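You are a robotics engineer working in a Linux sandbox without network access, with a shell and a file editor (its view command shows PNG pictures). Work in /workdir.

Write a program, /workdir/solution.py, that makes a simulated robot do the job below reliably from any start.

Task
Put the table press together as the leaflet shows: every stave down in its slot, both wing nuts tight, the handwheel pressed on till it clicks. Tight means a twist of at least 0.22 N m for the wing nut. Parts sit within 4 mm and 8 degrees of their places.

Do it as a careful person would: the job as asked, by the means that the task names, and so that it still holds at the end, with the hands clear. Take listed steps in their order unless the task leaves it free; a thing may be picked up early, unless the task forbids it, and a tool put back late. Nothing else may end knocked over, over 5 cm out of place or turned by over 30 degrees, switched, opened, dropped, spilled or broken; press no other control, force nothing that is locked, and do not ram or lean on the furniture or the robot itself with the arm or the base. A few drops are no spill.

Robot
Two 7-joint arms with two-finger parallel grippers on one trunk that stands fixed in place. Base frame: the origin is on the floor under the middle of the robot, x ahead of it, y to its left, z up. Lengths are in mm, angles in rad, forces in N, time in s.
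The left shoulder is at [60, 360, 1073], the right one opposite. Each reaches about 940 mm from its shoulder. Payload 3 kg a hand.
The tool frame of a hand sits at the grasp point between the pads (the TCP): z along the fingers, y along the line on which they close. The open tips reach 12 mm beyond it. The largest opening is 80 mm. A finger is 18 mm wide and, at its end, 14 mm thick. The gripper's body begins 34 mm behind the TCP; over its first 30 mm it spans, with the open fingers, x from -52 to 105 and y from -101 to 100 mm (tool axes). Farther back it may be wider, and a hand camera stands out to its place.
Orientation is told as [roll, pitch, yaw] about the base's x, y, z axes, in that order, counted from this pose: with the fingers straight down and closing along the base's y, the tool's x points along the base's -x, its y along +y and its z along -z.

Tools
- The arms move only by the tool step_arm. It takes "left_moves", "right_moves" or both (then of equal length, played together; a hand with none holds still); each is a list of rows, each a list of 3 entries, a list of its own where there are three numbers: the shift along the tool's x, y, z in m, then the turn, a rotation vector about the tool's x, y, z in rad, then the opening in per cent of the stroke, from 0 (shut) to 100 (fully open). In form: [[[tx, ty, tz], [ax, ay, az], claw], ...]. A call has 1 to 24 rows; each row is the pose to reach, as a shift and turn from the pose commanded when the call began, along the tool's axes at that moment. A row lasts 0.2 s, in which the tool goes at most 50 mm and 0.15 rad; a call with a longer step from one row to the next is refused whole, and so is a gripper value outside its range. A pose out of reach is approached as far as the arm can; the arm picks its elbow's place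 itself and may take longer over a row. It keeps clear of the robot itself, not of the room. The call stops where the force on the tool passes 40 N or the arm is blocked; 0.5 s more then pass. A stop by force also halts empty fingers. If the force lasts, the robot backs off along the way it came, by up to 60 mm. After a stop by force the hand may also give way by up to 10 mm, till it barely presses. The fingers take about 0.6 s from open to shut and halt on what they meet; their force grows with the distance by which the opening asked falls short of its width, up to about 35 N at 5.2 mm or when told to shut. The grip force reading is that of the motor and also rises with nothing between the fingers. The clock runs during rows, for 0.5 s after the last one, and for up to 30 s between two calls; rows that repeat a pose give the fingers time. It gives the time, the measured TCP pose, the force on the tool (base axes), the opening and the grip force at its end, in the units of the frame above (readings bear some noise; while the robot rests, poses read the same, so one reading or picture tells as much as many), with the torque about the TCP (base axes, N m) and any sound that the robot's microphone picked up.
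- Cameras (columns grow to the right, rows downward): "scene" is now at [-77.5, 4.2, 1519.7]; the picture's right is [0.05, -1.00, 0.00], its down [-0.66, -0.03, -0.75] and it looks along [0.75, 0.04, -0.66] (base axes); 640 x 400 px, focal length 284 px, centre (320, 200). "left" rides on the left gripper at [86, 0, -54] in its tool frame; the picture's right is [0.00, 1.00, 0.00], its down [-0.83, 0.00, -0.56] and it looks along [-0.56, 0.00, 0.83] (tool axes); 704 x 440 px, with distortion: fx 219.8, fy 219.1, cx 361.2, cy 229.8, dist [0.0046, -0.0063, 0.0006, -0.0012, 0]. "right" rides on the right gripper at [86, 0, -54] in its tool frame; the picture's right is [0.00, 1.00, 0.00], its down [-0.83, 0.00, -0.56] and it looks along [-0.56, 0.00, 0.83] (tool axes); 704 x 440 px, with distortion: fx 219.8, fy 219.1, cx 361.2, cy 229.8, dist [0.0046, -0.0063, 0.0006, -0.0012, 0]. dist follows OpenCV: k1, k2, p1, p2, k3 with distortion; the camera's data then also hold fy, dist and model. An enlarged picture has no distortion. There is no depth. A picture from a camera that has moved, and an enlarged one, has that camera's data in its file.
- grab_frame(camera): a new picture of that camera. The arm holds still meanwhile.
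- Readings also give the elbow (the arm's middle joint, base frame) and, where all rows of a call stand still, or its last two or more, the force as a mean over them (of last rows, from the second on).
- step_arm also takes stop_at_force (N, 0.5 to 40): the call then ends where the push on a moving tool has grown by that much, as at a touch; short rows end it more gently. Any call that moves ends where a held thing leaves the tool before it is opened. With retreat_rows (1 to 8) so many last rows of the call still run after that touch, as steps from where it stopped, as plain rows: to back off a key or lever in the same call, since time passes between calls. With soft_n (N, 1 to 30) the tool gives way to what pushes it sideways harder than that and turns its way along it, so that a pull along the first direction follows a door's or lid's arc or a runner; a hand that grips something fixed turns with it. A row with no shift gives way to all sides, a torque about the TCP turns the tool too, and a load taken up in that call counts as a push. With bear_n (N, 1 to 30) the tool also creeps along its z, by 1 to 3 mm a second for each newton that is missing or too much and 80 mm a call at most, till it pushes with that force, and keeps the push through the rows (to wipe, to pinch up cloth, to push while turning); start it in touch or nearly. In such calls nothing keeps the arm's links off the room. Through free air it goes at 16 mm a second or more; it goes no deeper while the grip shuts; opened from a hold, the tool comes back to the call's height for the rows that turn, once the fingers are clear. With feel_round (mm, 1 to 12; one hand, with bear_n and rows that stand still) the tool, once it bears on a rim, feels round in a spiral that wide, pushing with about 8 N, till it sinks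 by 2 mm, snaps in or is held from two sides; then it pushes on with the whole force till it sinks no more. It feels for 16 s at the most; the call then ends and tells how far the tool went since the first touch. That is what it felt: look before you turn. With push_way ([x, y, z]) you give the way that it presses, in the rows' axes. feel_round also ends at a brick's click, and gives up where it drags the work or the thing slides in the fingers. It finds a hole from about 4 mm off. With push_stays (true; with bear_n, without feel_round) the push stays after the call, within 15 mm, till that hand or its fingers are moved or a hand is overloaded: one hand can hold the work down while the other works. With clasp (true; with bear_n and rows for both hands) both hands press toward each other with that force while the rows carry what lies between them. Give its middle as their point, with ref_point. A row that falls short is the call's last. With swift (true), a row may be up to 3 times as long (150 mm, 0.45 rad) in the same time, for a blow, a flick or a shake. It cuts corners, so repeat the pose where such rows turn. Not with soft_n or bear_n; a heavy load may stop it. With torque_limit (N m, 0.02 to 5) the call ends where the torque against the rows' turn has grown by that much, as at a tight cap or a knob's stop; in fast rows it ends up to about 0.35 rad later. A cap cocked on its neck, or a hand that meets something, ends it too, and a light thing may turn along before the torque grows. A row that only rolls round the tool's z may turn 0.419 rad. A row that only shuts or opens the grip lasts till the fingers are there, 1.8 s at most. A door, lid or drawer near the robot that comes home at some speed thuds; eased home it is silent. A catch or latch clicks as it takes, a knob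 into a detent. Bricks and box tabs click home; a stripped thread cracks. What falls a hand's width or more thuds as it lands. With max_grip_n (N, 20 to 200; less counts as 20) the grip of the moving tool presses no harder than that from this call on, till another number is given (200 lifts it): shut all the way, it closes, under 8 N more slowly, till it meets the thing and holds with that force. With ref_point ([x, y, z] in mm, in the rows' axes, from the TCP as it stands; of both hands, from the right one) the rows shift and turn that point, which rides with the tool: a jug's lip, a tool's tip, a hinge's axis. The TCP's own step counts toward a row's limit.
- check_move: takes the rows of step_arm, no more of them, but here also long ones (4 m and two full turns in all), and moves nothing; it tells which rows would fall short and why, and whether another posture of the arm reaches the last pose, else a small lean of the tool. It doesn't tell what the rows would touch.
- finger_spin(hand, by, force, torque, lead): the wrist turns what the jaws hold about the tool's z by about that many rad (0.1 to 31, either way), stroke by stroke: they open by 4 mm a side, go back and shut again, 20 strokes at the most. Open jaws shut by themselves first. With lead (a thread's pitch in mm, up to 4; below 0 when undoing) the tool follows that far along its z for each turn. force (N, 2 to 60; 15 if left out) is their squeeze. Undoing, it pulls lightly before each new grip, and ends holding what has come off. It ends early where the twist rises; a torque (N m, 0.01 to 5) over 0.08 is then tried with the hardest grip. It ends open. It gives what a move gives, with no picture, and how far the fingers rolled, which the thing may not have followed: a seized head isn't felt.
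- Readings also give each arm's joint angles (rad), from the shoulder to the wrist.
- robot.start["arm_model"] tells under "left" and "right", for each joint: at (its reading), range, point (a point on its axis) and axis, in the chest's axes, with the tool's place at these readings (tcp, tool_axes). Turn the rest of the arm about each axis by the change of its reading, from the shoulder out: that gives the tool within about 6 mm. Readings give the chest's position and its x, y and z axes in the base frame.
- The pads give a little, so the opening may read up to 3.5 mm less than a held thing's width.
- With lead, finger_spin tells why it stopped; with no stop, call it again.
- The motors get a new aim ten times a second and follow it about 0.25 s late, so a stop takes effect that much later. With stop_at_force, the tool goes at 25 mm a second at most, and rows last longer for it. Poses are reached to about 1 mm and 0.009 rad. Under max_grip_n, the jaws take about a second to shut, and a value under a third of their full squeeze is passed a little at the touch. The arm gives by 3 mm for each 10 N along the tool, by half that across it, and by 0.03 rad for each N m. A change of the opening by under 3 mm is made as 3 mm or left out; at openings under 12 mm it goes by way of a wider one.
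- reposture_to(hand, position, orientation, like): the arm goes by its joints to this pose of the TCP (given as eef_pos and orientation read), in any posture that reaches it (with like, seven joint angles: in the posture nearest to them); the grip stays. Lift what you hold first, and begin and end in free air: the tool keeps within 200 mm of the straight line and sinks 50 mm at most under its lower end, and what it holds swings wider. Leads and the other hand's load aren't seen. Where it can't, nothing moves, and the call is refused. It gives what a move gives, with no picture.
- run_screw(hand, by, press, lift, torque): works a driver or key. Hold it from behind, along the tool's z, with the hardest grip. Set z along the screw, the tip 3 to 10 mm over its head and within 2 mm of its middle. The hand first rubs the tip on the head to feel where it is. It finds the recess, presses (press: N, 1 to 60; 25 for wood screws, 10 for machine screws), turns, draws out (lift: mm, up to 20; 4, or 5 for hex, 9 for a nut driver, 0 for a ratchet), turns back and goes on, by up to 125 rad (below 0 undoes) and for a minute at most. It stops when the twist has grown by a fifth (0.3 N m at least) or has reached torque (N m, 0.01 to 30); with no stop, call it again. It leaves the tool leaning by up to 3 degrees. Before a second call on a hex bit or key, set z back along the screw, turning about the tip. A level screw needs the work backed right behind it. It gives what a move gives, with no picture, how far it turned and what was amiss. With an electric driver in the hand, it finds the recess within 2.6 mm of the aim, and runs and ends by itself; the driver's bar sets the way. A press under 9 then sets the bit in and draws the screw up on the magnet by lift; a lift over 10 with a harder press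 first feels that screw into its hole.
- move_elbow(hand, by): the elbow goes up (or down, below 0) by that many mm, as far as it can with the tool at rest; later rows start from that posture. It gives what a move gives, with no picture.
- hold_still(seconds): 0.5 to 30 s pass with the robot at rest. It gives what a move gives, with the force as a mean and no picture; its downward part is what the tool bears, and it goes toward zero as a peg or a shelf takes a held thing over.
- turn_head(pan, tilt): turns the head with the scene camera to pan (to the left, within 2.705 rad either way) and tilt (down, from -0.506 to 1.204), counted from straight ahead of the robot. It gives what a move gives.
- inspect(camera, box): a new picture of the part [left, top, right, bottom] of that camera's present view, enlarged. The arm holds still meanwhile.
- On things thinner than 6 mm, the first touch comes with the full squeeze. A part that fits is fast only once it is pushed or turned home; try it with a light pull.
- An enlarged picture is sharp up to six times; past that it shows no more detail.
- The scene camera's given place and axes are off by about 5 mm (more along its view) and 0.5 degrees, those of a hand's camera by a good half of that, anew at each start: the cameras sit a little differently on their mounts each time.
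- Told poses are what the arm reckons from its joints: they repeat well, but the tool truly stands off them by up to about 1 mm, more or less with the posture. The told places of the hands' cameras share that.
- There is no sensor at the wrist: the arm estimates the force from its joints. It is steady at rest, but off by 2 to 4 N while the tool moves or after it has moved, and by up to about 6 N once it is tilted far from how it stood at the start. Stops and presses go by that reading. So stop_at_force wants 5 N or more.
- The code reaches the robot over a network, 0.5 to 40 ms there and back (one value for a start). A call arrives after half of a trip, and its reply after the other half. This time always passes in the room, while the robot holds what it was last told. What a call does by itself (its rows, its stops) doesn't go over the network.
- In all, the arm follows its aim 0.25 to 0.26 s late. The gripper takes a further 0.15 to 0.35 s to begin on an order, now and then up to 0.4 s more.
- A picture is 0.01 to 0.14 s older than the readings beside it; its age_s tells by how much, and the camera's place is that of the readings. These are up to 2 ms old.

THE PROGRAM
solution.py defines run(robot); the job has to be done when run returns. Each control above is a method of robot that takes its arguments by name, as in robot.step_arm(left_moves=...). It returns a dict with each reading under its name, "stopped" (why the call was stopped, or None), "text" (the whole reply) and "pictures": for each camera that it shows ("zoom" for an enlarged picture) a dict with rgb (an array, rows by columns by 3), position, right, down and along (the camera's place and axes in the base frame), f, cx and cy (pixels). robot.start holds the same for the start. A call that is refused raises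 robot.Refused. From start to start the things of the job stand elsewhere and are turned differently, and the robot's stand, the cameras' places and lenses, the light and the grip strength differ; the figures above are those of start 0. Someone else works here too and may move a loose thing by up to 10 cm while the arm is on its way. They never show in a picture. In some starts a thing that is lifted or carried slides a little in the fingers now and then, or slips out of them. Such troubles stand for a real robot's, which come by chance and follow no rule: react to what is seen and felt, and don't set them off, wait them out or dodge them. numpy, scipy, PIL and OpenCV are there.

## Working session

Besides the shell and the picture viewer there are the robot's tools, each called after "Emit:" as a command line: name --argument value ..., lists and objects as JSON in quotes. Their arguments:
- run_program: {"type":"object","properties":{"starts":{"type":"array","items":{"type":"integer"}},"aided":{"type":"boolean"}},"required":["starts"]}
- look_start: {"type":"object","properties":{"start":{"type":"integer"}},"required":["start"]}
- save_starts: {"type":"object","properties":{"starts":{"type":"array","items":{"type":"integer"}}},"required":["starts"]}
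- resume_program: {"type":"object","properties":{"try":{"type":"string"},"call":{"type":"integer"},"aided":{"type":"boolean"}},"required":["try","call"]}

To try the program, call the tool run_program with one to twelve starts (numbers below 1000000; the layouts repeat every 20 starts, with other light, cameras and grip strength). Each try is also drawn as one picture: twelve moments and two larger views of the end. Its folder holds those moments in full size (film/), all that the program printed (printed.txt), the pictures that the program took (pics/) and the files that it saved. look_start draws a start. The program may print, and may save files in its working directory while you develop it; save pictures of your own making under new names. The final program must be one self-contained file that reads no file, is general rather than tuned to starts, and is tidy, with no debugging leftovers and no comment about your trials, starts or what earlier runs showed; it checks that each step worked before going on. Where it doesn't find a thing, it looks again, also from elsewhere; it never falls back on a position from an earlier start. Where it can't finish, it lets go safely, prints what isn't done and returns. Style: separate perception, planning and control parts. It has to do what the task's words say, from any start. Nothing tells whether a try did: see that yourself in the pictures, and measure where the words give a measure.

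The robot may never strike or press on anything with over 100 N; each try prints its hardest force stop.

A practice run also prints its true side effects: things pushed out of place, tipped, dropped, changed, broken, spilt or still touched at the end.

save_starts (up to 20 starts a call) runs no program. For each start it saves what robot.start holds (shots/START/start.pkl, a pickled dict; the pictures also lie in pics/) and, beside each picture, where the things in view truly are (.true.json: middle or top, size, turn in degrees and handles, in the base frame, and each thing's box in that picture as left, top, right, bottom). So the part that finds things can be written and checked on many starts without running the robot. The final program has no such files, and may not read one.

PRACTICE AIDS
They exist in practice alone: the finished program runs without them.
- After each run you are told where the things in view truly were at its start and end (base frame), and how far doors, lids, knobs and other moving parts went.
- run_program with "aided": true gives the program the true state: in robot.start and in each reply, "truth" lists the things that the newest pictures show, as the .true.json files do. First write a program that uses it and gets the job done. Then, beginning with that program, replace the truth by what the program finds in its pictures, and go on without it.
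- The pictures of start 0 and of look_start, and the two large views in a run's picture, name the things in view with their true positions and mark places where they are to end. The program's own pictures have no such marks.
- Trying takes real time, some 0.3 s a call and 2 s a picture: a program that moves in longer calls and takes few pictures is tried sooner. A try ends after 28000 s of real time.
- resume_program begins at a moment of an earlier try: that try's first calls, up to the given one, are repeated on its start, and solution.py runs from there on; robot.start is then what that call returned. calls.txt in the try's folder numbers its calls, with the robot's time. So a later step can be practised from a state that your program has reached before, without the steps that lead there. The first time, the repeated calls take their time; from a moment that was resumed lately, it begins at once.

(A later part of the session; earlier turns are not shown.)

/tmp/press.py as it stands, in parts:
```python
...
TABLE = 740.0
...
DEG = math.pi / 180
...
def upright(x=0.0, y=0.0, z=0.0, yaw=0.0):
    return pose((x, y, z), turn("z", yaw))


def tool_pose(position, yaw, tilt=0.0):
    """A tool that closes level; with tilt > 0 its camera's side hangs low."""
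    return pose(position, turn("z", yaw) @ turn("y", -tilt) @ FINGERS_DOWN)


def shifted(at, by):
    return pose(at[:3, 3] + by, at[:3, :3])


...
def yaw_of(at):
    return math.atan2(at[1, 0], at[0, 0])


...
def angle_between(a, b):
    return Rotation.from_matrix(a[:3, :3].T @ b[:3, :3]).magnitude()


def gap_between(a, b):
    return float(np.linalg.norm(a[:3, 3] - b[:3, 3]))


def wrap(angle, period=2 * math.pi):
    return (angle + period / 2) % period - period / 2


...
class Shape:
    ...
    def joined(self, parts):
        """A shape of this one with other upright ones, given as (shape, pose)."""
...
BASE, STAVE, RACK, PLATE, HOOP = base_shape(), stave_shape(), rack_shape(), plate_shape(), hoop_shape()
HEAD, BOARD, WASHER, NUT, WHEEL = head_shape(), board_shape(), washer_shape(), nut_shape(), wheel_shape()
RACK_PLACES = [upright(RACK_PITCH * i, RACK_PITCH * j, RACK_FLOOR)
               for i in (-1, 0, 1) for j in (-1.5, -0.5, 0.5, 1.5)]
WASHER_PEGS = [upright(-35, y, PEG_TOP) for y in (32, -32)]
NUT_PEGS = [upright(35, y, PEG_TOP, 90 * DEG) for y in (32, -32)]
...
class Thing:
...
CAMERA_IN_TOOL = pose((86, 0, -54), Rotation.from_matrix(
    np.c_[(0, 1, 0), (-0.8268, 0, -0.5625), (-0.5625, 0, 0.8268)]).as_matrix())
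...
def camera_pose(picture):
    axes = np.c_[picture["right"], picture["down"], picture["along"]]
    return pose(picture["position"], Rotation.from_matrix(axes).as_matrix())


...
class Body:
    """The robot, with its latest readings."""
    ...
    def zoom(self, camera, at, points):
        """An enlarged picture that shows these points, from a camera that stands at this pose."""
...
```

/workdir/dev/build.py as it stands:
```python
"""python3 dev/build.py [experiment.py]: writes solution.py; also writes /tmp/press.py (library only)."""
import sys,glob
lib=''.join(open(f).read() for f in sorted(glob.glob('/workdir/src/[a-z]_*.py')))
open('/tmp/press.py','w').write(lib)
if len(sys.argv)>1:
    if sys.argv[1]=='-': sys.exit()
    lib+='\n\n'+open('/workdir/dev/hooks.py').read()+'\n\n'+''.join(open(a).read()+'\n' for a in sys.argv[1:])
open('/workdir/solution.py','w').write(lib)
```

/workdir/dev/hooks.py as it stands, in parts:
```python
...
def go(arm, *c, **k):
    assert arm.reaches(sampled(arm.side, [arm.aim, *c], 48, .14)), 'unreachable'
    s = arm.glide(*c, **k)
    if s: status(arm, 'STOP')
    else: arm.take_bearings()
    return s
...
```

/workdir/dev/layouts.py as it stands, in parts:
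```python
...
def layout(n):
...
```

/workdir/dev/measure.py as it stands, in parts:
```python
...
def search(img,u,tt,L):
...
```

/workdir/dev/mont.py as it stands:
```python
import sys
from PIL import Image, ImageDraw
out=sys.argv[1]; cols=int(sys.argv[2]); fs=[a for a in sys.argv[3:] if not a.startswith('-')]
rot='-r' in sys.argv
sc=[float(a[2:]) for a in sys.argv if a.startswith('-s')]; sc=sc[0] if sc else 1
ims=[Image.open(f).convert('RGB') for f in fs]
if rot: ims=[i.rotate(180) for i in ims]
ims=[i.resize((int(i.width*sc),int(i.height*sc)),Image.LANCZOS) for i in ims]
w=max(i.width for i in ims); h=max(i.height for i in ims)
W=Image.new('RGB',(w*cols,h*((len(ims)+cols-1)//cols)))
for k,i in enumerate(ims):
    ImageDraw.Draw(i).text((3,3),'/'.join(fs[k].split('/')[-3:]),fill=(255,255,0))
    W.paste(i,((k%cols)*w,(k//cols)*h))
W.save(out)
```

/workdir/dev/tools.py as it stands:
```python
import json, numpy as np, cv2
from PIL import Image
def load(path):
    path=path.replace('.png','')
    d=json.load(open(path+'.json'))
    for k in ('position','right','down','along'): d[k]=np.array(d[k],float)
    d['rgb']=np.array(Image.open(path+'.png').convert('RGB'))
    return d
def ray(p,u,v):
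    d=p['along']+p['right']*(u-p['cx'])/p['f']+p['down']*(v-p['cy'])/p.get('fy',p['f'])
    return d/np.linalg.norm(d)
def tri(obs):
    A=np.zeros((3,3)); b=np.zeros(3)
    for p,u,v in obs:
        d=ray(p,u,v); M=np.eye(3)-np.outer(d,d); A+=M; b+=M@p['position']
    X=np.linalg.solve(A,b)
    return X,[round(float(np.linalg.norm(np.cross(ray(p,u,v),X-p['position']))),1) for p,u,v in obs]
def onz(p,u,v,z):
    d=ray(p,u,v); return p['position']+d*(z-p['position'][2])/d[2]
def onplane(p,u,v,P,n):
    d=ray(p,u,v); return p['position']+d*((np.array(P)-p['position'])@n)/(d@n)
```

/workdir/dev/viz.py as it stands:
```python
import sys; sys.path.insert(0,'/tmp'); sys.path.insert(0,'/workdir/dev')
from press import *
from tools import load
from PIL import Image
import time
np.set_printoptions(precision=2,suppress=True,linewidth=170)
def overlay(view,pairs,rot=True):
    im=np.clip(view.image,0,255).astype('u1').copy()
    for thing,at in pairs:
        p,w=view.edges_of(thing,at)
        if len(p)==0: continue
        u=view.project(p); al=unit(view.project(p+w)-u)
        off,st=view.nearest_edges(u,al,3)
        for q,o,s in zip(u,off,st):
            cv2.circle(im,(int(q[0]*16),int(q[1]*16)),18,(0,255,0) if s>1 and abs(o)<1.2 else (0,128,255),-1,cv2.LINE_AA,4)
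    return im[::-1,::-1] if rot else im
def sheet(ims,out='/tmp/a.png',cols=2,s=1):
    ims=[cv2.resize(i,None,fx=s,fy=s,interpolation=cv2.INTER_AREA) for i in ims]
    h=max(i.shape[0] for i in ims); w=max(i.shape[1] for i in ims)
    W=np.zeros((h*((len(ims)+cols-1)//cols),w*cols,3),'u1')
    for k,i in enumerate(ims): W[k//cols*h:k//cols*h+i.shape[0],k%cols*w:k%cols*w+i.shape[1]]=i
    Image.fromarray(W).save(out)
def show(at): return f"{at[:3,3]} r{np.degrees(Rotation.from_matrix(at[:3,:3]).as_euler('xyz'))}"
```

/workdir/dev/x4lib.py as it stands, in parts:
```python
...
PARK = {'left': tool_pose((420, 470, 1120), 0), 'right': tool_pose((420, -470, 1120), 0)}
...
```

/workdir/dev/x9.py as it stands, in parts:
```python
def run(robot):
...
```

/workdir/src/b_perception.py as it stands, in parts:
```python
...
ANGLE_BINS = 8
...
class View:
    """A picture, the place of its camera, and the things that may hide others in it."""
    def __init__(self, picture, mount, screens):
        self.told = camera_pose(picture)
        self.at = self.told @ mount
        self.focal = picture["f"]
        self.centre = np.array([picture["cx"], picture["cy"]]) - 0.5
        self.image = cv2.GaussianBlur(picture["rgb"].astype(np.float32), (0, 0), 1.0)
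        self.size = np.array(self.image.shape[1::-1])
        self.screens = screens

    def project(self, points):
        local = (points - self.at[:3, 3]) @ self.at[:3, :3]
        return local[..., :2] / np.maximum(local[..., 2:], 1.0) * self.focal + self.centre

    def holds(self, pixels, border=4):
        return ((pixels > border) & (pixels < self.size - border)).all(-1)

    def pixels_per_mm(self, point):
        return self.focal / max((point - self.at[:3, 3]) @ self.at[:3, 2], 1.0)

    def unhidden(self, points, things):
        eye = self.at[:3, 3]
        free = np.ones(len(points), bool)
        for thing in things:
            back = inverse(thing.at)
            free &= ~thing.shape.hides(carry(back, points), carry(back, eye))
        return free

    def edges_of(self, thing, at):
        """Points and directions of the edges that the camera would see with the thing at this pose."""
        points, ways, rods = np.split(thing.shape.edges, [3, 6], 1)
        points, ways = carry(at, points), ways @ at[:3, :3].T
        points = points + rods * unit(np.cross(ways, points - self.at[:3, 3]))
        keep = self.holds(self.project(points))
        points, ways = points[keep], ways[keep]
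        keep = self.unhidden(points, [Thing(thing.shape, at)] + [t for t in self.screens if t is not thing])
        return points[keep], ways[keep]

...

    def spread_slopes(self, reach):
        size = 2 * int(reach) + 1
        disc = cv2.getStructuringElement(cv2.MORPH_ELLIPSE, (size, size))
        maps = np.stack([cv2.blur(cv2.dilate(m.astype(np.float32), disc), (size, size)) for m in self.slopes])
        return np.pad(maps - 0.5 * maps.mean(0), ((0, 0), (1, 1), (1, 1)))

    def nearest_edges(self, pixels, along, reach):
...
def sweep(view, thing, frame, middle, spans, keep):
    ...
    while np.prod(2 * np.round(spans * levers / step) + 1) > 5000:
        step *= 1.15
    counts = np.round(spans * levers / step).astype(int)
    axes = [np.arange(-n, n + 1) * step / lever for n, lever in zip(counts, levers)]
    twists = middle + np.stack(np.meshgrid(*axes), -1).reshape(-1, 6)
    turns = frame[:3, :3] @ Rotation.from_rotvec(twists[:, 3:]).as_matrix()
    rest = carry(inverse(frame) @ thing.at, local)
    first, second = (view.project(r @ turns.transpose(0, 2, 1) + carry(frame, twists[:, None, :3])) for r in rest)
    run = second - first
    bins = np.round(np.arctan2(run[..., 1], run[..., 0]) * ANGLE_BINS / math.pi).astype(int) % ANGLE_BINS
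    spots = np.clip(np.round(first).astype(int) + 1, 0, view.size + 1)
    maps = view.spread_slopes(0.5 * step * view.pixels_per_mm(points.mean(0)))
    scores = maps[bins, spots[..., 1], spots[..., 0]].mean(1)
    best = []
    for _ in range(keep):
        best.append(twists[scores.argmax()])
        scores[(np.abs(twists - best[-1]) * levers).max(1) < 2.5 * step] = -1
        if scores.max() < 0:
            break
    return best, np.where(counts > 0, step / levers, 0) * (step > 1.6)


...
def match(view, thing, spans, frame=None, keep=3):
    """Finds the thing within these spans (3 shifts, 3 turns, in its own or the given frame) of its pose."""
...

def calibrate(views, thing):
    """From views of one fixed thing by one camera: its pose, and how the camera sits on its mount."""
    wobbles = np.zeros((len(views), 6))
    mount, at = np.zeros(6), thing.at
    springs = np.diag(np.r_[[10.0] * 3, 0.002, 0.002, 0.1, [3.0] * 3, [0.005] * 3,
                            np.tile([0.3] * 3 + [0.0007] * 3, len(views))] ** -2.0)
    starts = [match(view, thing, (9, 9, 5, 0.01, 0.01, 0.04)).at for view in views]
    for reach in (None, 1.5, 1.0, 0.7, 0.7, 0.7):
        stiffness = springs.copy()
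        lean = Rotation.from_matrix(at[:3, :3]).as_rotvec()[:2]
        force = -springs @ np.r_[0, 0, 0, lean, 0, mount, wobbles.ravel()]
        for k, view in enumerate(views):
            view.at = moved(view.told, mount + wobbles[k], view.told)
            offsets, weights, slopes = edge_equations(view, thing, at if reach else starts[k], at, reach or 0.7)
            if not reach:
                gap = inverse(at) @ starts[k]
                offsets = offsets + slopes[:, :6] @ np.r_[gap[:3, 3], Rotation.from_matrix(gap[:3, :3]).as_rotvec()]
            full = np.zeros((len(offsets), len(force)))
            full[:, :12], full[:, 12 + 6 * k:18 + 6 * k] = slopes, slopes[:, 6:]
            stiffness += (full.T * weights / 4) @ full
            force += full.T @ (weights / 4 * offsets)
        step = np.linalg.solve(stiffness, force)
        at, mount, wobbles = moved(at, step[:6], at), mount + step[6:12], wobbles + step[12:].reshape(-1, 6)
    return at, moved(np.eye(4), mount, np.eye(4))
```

View /tmp/a.png

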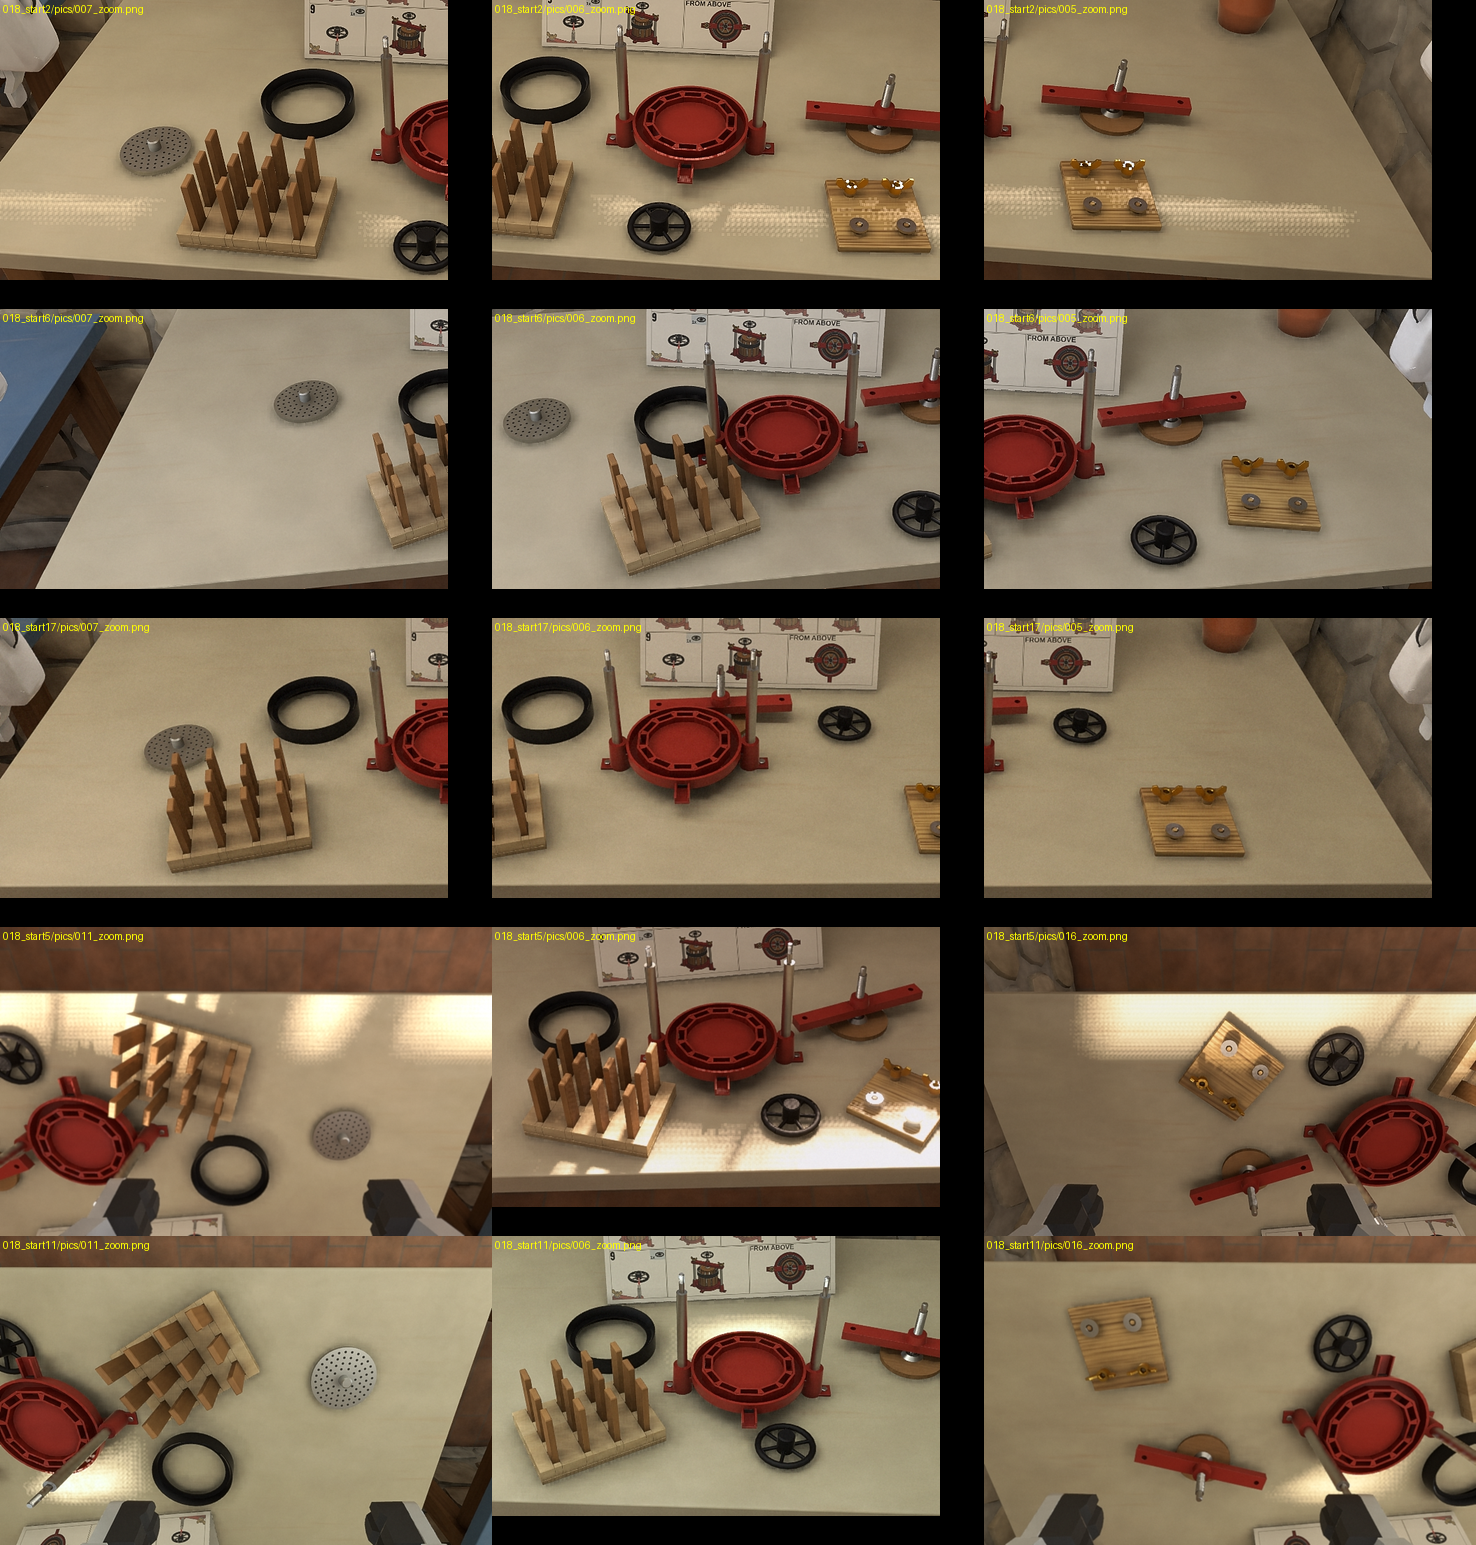

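```bash
cd /workdir; python3 - <<'E'
import re
s=open('src/b_perception.py').read()
s=s.replace('''    run = second - first
    bins = np.round(np.arctan2(run[..., 1], run[..., 0]) * ANGLE_BINS / math.pi).astype(int) % ANGLE_BINS
    spots = np.clip(np.round(first).astype(int) + 1, 0, view.size + 1)
    maps = view.spread_slopes(0.5 * step * view.pixels_per_mm(points.mean(0)))
    scores = maps[bins, spots[..., 1], spots[..., 0]].mean(1)
''','''    scores = view.likeness(first, second - first, 0.5 * step * view.pixels_per_mm(points.mean(0)))
''')
s=s.replace('''    def spread_slopes(self, reach):
        size = 2 * int(reach) + 1
        disc = cv2.getStructuringElement(cv2.MORPH_ELLIPSE, (size, size))
        maps = np.stack([cv2.blur(cv2.dilate(m.astype(np.float32), disc), (size, size)) for m in self.slopes])
        return np.pad(maps - 0.5 * maps.mean(0), ((0, 0), (1, 1), (1, 1)))
''','''    def likeness(self, pixels, runs, reach, shown=1.0):
        """For sets of pixels: how clearly edges run these ways within reach of them."""
        size = 2 * int(reach) + 1
        if size not in self.spreads:
            disc = cv2.getStructuringElement(cv2.MORPH_ELLIPSE, (size, size))
            maps = np.stack([cv2.blur(cv2.dilate(m.astype(np.float32), disc), (size, size)) for m in self.slopes])
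            self.spreads = dict(list(self.spreads.items())[-2:])
            self.spreads[size] = np.pad(maps - 0.5 * maps.mean(0), ((0, 0), (1, 1), (1, 1)))
        bins = np.round(np.arctan2(runs[..., 1], runs[..., 0]) * ANGLE_BINS / math.pi).astype(int) % ANGLE_BINS
        spots = np.clip(np.round(pixels).astype(int) + 1, 0, self.size + 1)
        return (self.spreads[size][bins, spots[..., 1], spots[..., 0]] * shown).mean(-1)

    def on_table(self, pixels):
        rays = np.c_[(pixels - self.centre) / self.focal, np.ones(len(pixels))] @ self.at[:3, :3].T
        return self.at[:3, 3] + rays * (TABLE - self.at[2, 3]) / np.minimum(rays[:, 2:], -1e-3)

    def bare(self, things, every=4):
        """A small picture that tells where none of these things is seen."""
        grid = np.stack(np.meshgrid(*(np.arange(0, n + every, every) for n in self.size)), -1)
        free = self.unhidden(self.on_table(grid.reshape(-1, 2)), things).reshape(grid.shape[:2])
        return cv2.erode(free.astype(np.uint8), np.ones((3, 3), np.uint8))
''')
s=s.replace('''        self.screens = screens

''','''        self.screens = screens
        self.spreads = {}

''')
s=s.replace('''    def edges_of(self, thing, at):''','''    def edges_of(self, thing, at, alone=False):''')
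s=s.replace('''        keep = self.holds(self.project(points))
        points, ways = points[keep], ways[keep]
        keep = self.unhidden(points, [Thing(thing.shape, at)] + [t for t in self.screens if t is not thing])
''','''        keep = self.holds(self.project(points)) | alone
        points, ways = points[keep], ways[keep]
        keep = self.unhidden(points, [Thing(thing.shape, at)] + [t for t in self.screens if t is not thing and not alone])
''')
s=s.replace('''def calibrate(views''','''def search(view, shape, area, rests, keep=6, step=6.0):
    """The likeliest poses of a shape on an area of the table; rests are the ways in which it may lie there."""
    bare = view.bare(view.screens)
    cells = [np.linspace(a, b, 2 * math.ceil((b - a) / 130) + 1) for a, b in area]
    spans = [np.arange(-(c[1] - c[0]), c[1] - c[0], step) for c in cells]
    shifts = np.stack(np.meshgrid(*spans, 0), -1).reshape(-1, 3)
    found = []
    for x, y, rest in product(cells[0][1::2], cells[1][1::2], rests):
        at = shifted(rest, (x, y, TABLE))
        if not view.holds(view.project(at[:3, 3]), -60 * view.pixels_per_mm(at[:3, 3])):
            continue
        points, ways = view.edges_of(Thing(shape, at), at, alone=True)
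        every = math.ceil(len(points) / 90)
        points, ways = points[::every], ways[::every]
        pixels = view.project(points + shifts[:, None])
        spots = np.clip(pixels, 0, view.size).astype(int) // 4
        scores = view.likeness(pixels, view.project(points + ways) - view.project(points),
                               0.5 * step * view.pixels_per_mm(at[:3, 3]), bare[spots[..., 1], spots[..., 0]])
        found.append((scores.max(), shifted(at, shifts[scores.argmax()])))
    best = []
    for score, at in sorted(found, key=lambda f: -f[0]):
        if len(best) < keep and all(gap_between(at, other) + 60 * angle_between(at, other) > 20 for _, other in best):
            best.append((score, at))
    return best


def calibrate(views''')
open('src/b_perception.py','w').write(s)
E
python3 dev/build.py -
cat > /tmp/t5.py <<'E'
import sys; sys.path.insert(0,'/workdir/dev')
from layouts import *
RACKED=RACK.joined([(STAVE,p) for p in RACK_PLACES]); STOCKED=BOARD.joined([(WASHER,p) for p in WASHER_PEGS]+[(NUT,p) for p in NUT_PEGS])
def yaws(a,b,s): return [upright(yaw=y*DEG) for y in np.arange(a,b,s)]
L=[('base',BASE,yaws(-10,11,5)),('rack',RACKED,yaws(-45,46,5)),('board',STOCKED,yaws(-48,49,6)),('hoop',HOOP,yaws(0,1,1)),('wheel',WHEEL,yaws(0,60,15)),('plate',PLATE,yaws(0,1,1)),('head',HEAD,yaws(0,180,5))]
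for n in map(int,sys.argv[1:]):
    w=layout(n); found=[]
    views=[View(load(f'/workdir/runs/018_start{n}/pics/00{k}_zoom'),np.eye(4),found) for k in (5,6,7)]
    for name,shape,rests in L:
        t0=time.time(); c=[]
        for v,y in zip(views,(-380,0,380)):
            c+=[(s,at,v) for s,at in search(v,shape,((560,1020),(y-190,y+190)),rests)]
        c.sort(key=lambda f:-f[0]); t1=time.time()
        ms=[(match(v,Thing(shape,at),(7,7,2,.01,.01,.09),keep=1),s) for s,at,v in c[:5]]
        best=max(ms,key=lambda m:m[0].support*m[0].count**.5)[0]
        print(n,name,(best.at-w[name].at)[:2,3].round(),round(wrap(yaw_of(best.at)-yaw_of(w[name].at),math.pi)/DEG),' | '.join(f'{s:.2f} {m.support:.2f} {m.count} {gap_between(m.at,best.at):.0f}' for m,s in ms),f'{t1-t0:.1f} {time.time()-t1:.1f}')
        found.append(Thing(shape,best.at))
E
python3 /tmp/t5.py 5 17 6
```

```text
5 base [11. -1.] 0 0.62 0.80 474 0 | 0.50 0.40 474 19 | 0.42 0.22 475 197 | 0.41 0.25 474 179 | 0.40 0.26 474 179 1.4 1.1
5 rack [-3. -7.] 0 0.53 0.70 646 0 | 0.44 0.49 647 46 | 0.41 0.50 638 46 | 0.40 0.25 582 17 | 0.40 0.26 592 61 5.4 2.0
5 board [ 3. -8.] 0 0.58 0.63 433 0 | 0.42 0.36 406 0 | 0.40 0.28 444 8 | 0.39 0.29 424 174 | 0.39 0.28 423 189 3.8 0.8
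5 hoop [-6. -8.] 0 0.59 0.47 113 0 | 0.38 0.18 129 220 | 0.34 0.23 135 733 | 0.34 0.21 140 397 | 0.32 0.21 134 373 0.4 0.6
5 wheel [ 25. -82.] 30 0.60 0.65 134 0 | 0.58 0.63 134 0 | 0.55 0.65 135 0 | 0.46 0.44 133 565 | 0.46 0.40 133 565 0.9 1.1
5 plate [ -9. -11.] 0 0.56 0.68 100 0 | 0.45 0.27 100 884 | 0.44 0.31 100 211 | 0.43 0.29 100 939 | 0.43 0.31 100 229 0.9 0.8
5 head [ 3. -7.] 0 0.51 0.79 168 0 | 0.40 0.26 169 21 | 0.38 0.32 163 23 | 0.37 0.29 170 364 | 0.36 0.22 161 770 9.2 0.6
17 base [ 25. -23.] 0 0.66 0.82 475 0 | 0.49 0.33 474 21 | 0.48 0.38 475 21 | 0.46 0.29 474 16 | 0.38 0.18 474 213 1.8 1.2
17 rack [12. -2.] 1 0.59 0.64 576 0 | 0.46 0.29 559 45 | 0.44 0.47 581 46 | 0.39 0.28 565 70 | 0.37 0.22 561 5 5.0 1.2
17 board [13. -2.] 0 0.57 0.68 430 0 | 0.43 0.35 437 10 | 0.40 0.34 424 11 | 0.39 0.32 424 31 | 0.38 0.31 444 15 6.4 0.7
17 hoop [15. -0.] 0 0.71 0.76 128 0 | 0.49 0.33 124 39 | 0.37 0.26 129 482 | 0.31 0.21 130 476 | 0.31 0.23 115 219 0.4 0.6
17 wheel [ 273. -269.] 43 0.62 0.69 134 0 | 0.60 0.69 134 0 | 0.54 0.67 132 1 | 0.41 0.42 128 709 | 0.41 0.43 130 713 0.9 0.7
17 plate [14. -1.] 0 0.49 0.74 95 0 | 0.34 0.22 91 613 | 0.29 0.40 89 48 | 0.28 0.30 101 444 | 0.28 0.46 90 546 0.4 0.3
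17 head [16. -1.] 1 0.43 0.85 125 0 | 0.38 0.33 164 130 | 0.37 0.46 144 0 | 0.36 0.33 165 130 | 0.33 0.29 160 138 7.0 0.7
6 base [-3.  3.] 0 0.64 0.52 474 0 | 0.36 0.25 463 362 | 0.36 0.24 470 363 | 0.36 0.23 475 268 | 0.36 0.25 474 234 2.2 1.2
6 rack [-2. -1.] 0 0.52 0.53 595 0 | 0.43 0.45 600 46 | 0.42 0.26 610 15 | 0.41 0.32 576 21 | 0.38 0.26 648 13 5.8 1.3
6 board [ 3. -9.] 0 0.51 0.53 436 0 | 0.41 0.34 446 9 | 0.39 0.39 426 12 | 0.38 0.37 422 12 | 0.37 0.35 441 23 4.0 0.8
6 hoop [ 3. -1.] 0 0.44 0.66 91 0 | 0.39 0.19 127 233 | 0.31 0.14 132 441 | 0.27 0.28 129 388 | 0.26 0.23 126 521 0.5 0.7
6 wheel [ -14. -162.] 43 0.61 0.80 136 0 | 0.59 0.70 135 1 | 0.58 0.68 136 0 | 0.48 0.44 133 626 | 0.48 0.48 133 634 0.9 0.8
6 plate [4. 1.] 0 0.57 0.72 100 0 | 0.40 0.32 101 660 | 0.38 0.48 100 31 | 0.31 0.38 72 648 | 0.29 0.21 100 771 0.4 0.4
6 head [ 7. -7.] 1 0.61 0.62 166 0 | 0.51 0.35 166 15 | 0.42 0.35 167 27 | 0.40 0.35 160 2 | 0.39 0.26 169 17 6.7 0.5
```

```bash
cd /workdir; cat > dev/x9.py <<'E'
def run(robot):
    body = Body(robot)
    for side, arm in body.arms.items(): go(arm, PARK[side])
    at = camera_pose(body.lenses['scene'])
    body.zoom('scene', at, np.array([[900, 0, 740], [1100, 0, 1150]]))
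    arm = body.arms['left']
    go(arm, tool_pose((640, 480, 1080), -60*DEG, 60*DEG))
    body.zoom('left', arm.tool @ CAMERA_IN_TOOL, np.array([[x, y, z] for x in (900, 1150) for y in (-200, 300) for z in (740, 1100)]))
    go(arm, PARK['left'])
E
python3 dev/build.py dev/x4lib.py dev/x9.py
```

```text
(no output)
```

Emit:
run_program --starts '[17]'

```text
start 17: the program ran to its end; ended at 10 s after 10 calls; force stops 0; side effects: none; picture: runs/019_start17/film.png
truly, at the start (base frame, mm): strainer plate middle [829.0, 489.0, 754.0], turned -111.0 degrees; hoop middle [915.0, 284.0, 755.0], turned -94.0 degrees; press head middle [899.0, -8.0, 797.0], turned 93.0 degrees; stave middle [596.0, 404.0, 798.0], turned -77.0 degrees; stave middle [607.0, 359.0, 798.0], turned -77.0 degrees; stave middle [618.0, 314.0, 798.0], turned -77.0 degrees; stave middle [628.0, 269.0, 798.0], turned -77.0 degrees; stave middle [641.0, 414.0, 798.0], turned -77.0 degrees; stave middle [652.0, 370.0, 798.0], turned -77.0 degrees; stave middle [663.0, 325.0, 798.0], turned -77.0 degrees; stave middle [673.0, 280.0, 798.0], turned -77.0 degrees; stave middle [686.0, 425.0, 798.0], turned -77.0 degrees; stave middle [697.0, 380.0, 798.0], turned -77.0 degrees; stave middle [707.0, 335.0, 798.0], turned -77.0 degrees; stave middle [718.0, 291.0, 798.0], turned -77.0 degrees; washer middle [629.0, -313.0, 762.0], turned -91.0 degrees
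truly, at the end (base frame, mm): strainer plate middle [829.0, 489.0, 754.0], turned -111.0 degrees; hoop middle [915.0, 284.0, 755.0], turned -94.0 degrees; press head middle [899.0, -8.0, 797.0], turned 93.0 degrees; stave middle [596.0, 404.0, 798.0], turned -77.0 degrees; stave middle [607.0, 359.0, 798.0], turned -77.0 degrees; stave middle [618.0, 314.0, 798.0], turned -77.0 degrees; stave middle [628.0, 269.0, 798.0], turned -77.0 degrees; stave middle [641.0, 414.0, 798.0], turned -77.0 degrees; stave middle [652.0, 370.0, 798.0], turned -77.0 degrees; stave middle [663.0, 325.0, 798.0], turned -77.0 degrees; stave middle [673.0, 280.0, 798.0], turned -77.0 degrees; stave middle [686.0, 425.0, 798.0], turned -77.0 degrees; stave middle [697.0, 380.0, 798.0], turned -77.0 degrees; stave middle [707.0, 335.0, 798.0], turned -77.0 degrees; stave middle [718.0, 291.0, 798.0], turned -77.0 degrees; washer middle [629.0, -313.0, 762.0], turned -91.0 degrees
```

```bash
cd /workdir; ls runs/019*/pics; python3 dev/mont.py /tmp/a.png 2 runs/019*/pics/*zoom.png
```

```text
000_left.json
000_left.png
000_right.json
000_right.png
000_scene.json
000_scene.png
005_zoom.json
005_zoom.png
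009_zoom.json
009_zoom.png
```

View /tmp/a.png

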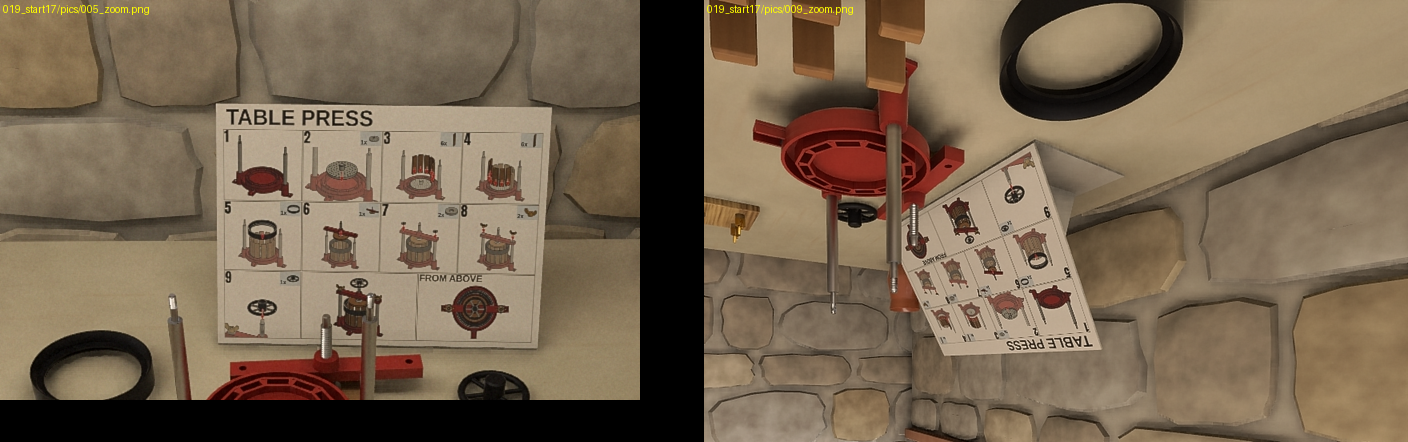

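```bash
cd /workdir; python3 - <<'E'
import sys; sys.path.insert(0,'dev')
from tools import *
np.set_printoptions(precision=0,suppress=True)
s=load('runs/019_start17/pics/005_zoom'); h=load('runs/019_start17/pics/009_zoom')
print(tri([(s,216,103),(h,398,349)]), tri([(s,218,346),(h,331,141)]), tri([(s,552,108),(h,241,355)]))
print(onz(s,218,346,740),onz(s,538,349,740),onz(h,331,141,740),onz(h,420,176,740))
for n,pts in ((2,[(72,64),(403,78)]),(6,[(222,78),(556,96)]),(5,[(150,84),(472,58)]),(11,[(164,92),(488,80)])):
    p=load(f'runs/018_start{n}/pics/006_zoom'); print(n,[onz(p,*q,740)[:2] for q in pts])
E
```

```text
(array([1157.,  128., 1009.]), [1.5, 1.5]) (array([1006.,  133.,  745.]), [0.3, 0.3]) (array([1144., -292., 1008.]), [0.8, 0.8])
[1013.  134.  740.] [1005. -290.  740.] [1013.  126.  740.] [1207.  119.  740.]
2 [array([1068.,  334.]), array([1077., -100.])]
6 [array([1074.,  116.]), array([ 984., -303.])]
5 [array([1053.,  220.]), array([1106., -201.])]
11 [array([1028.,  202.]), array([1070., -216.])]
```

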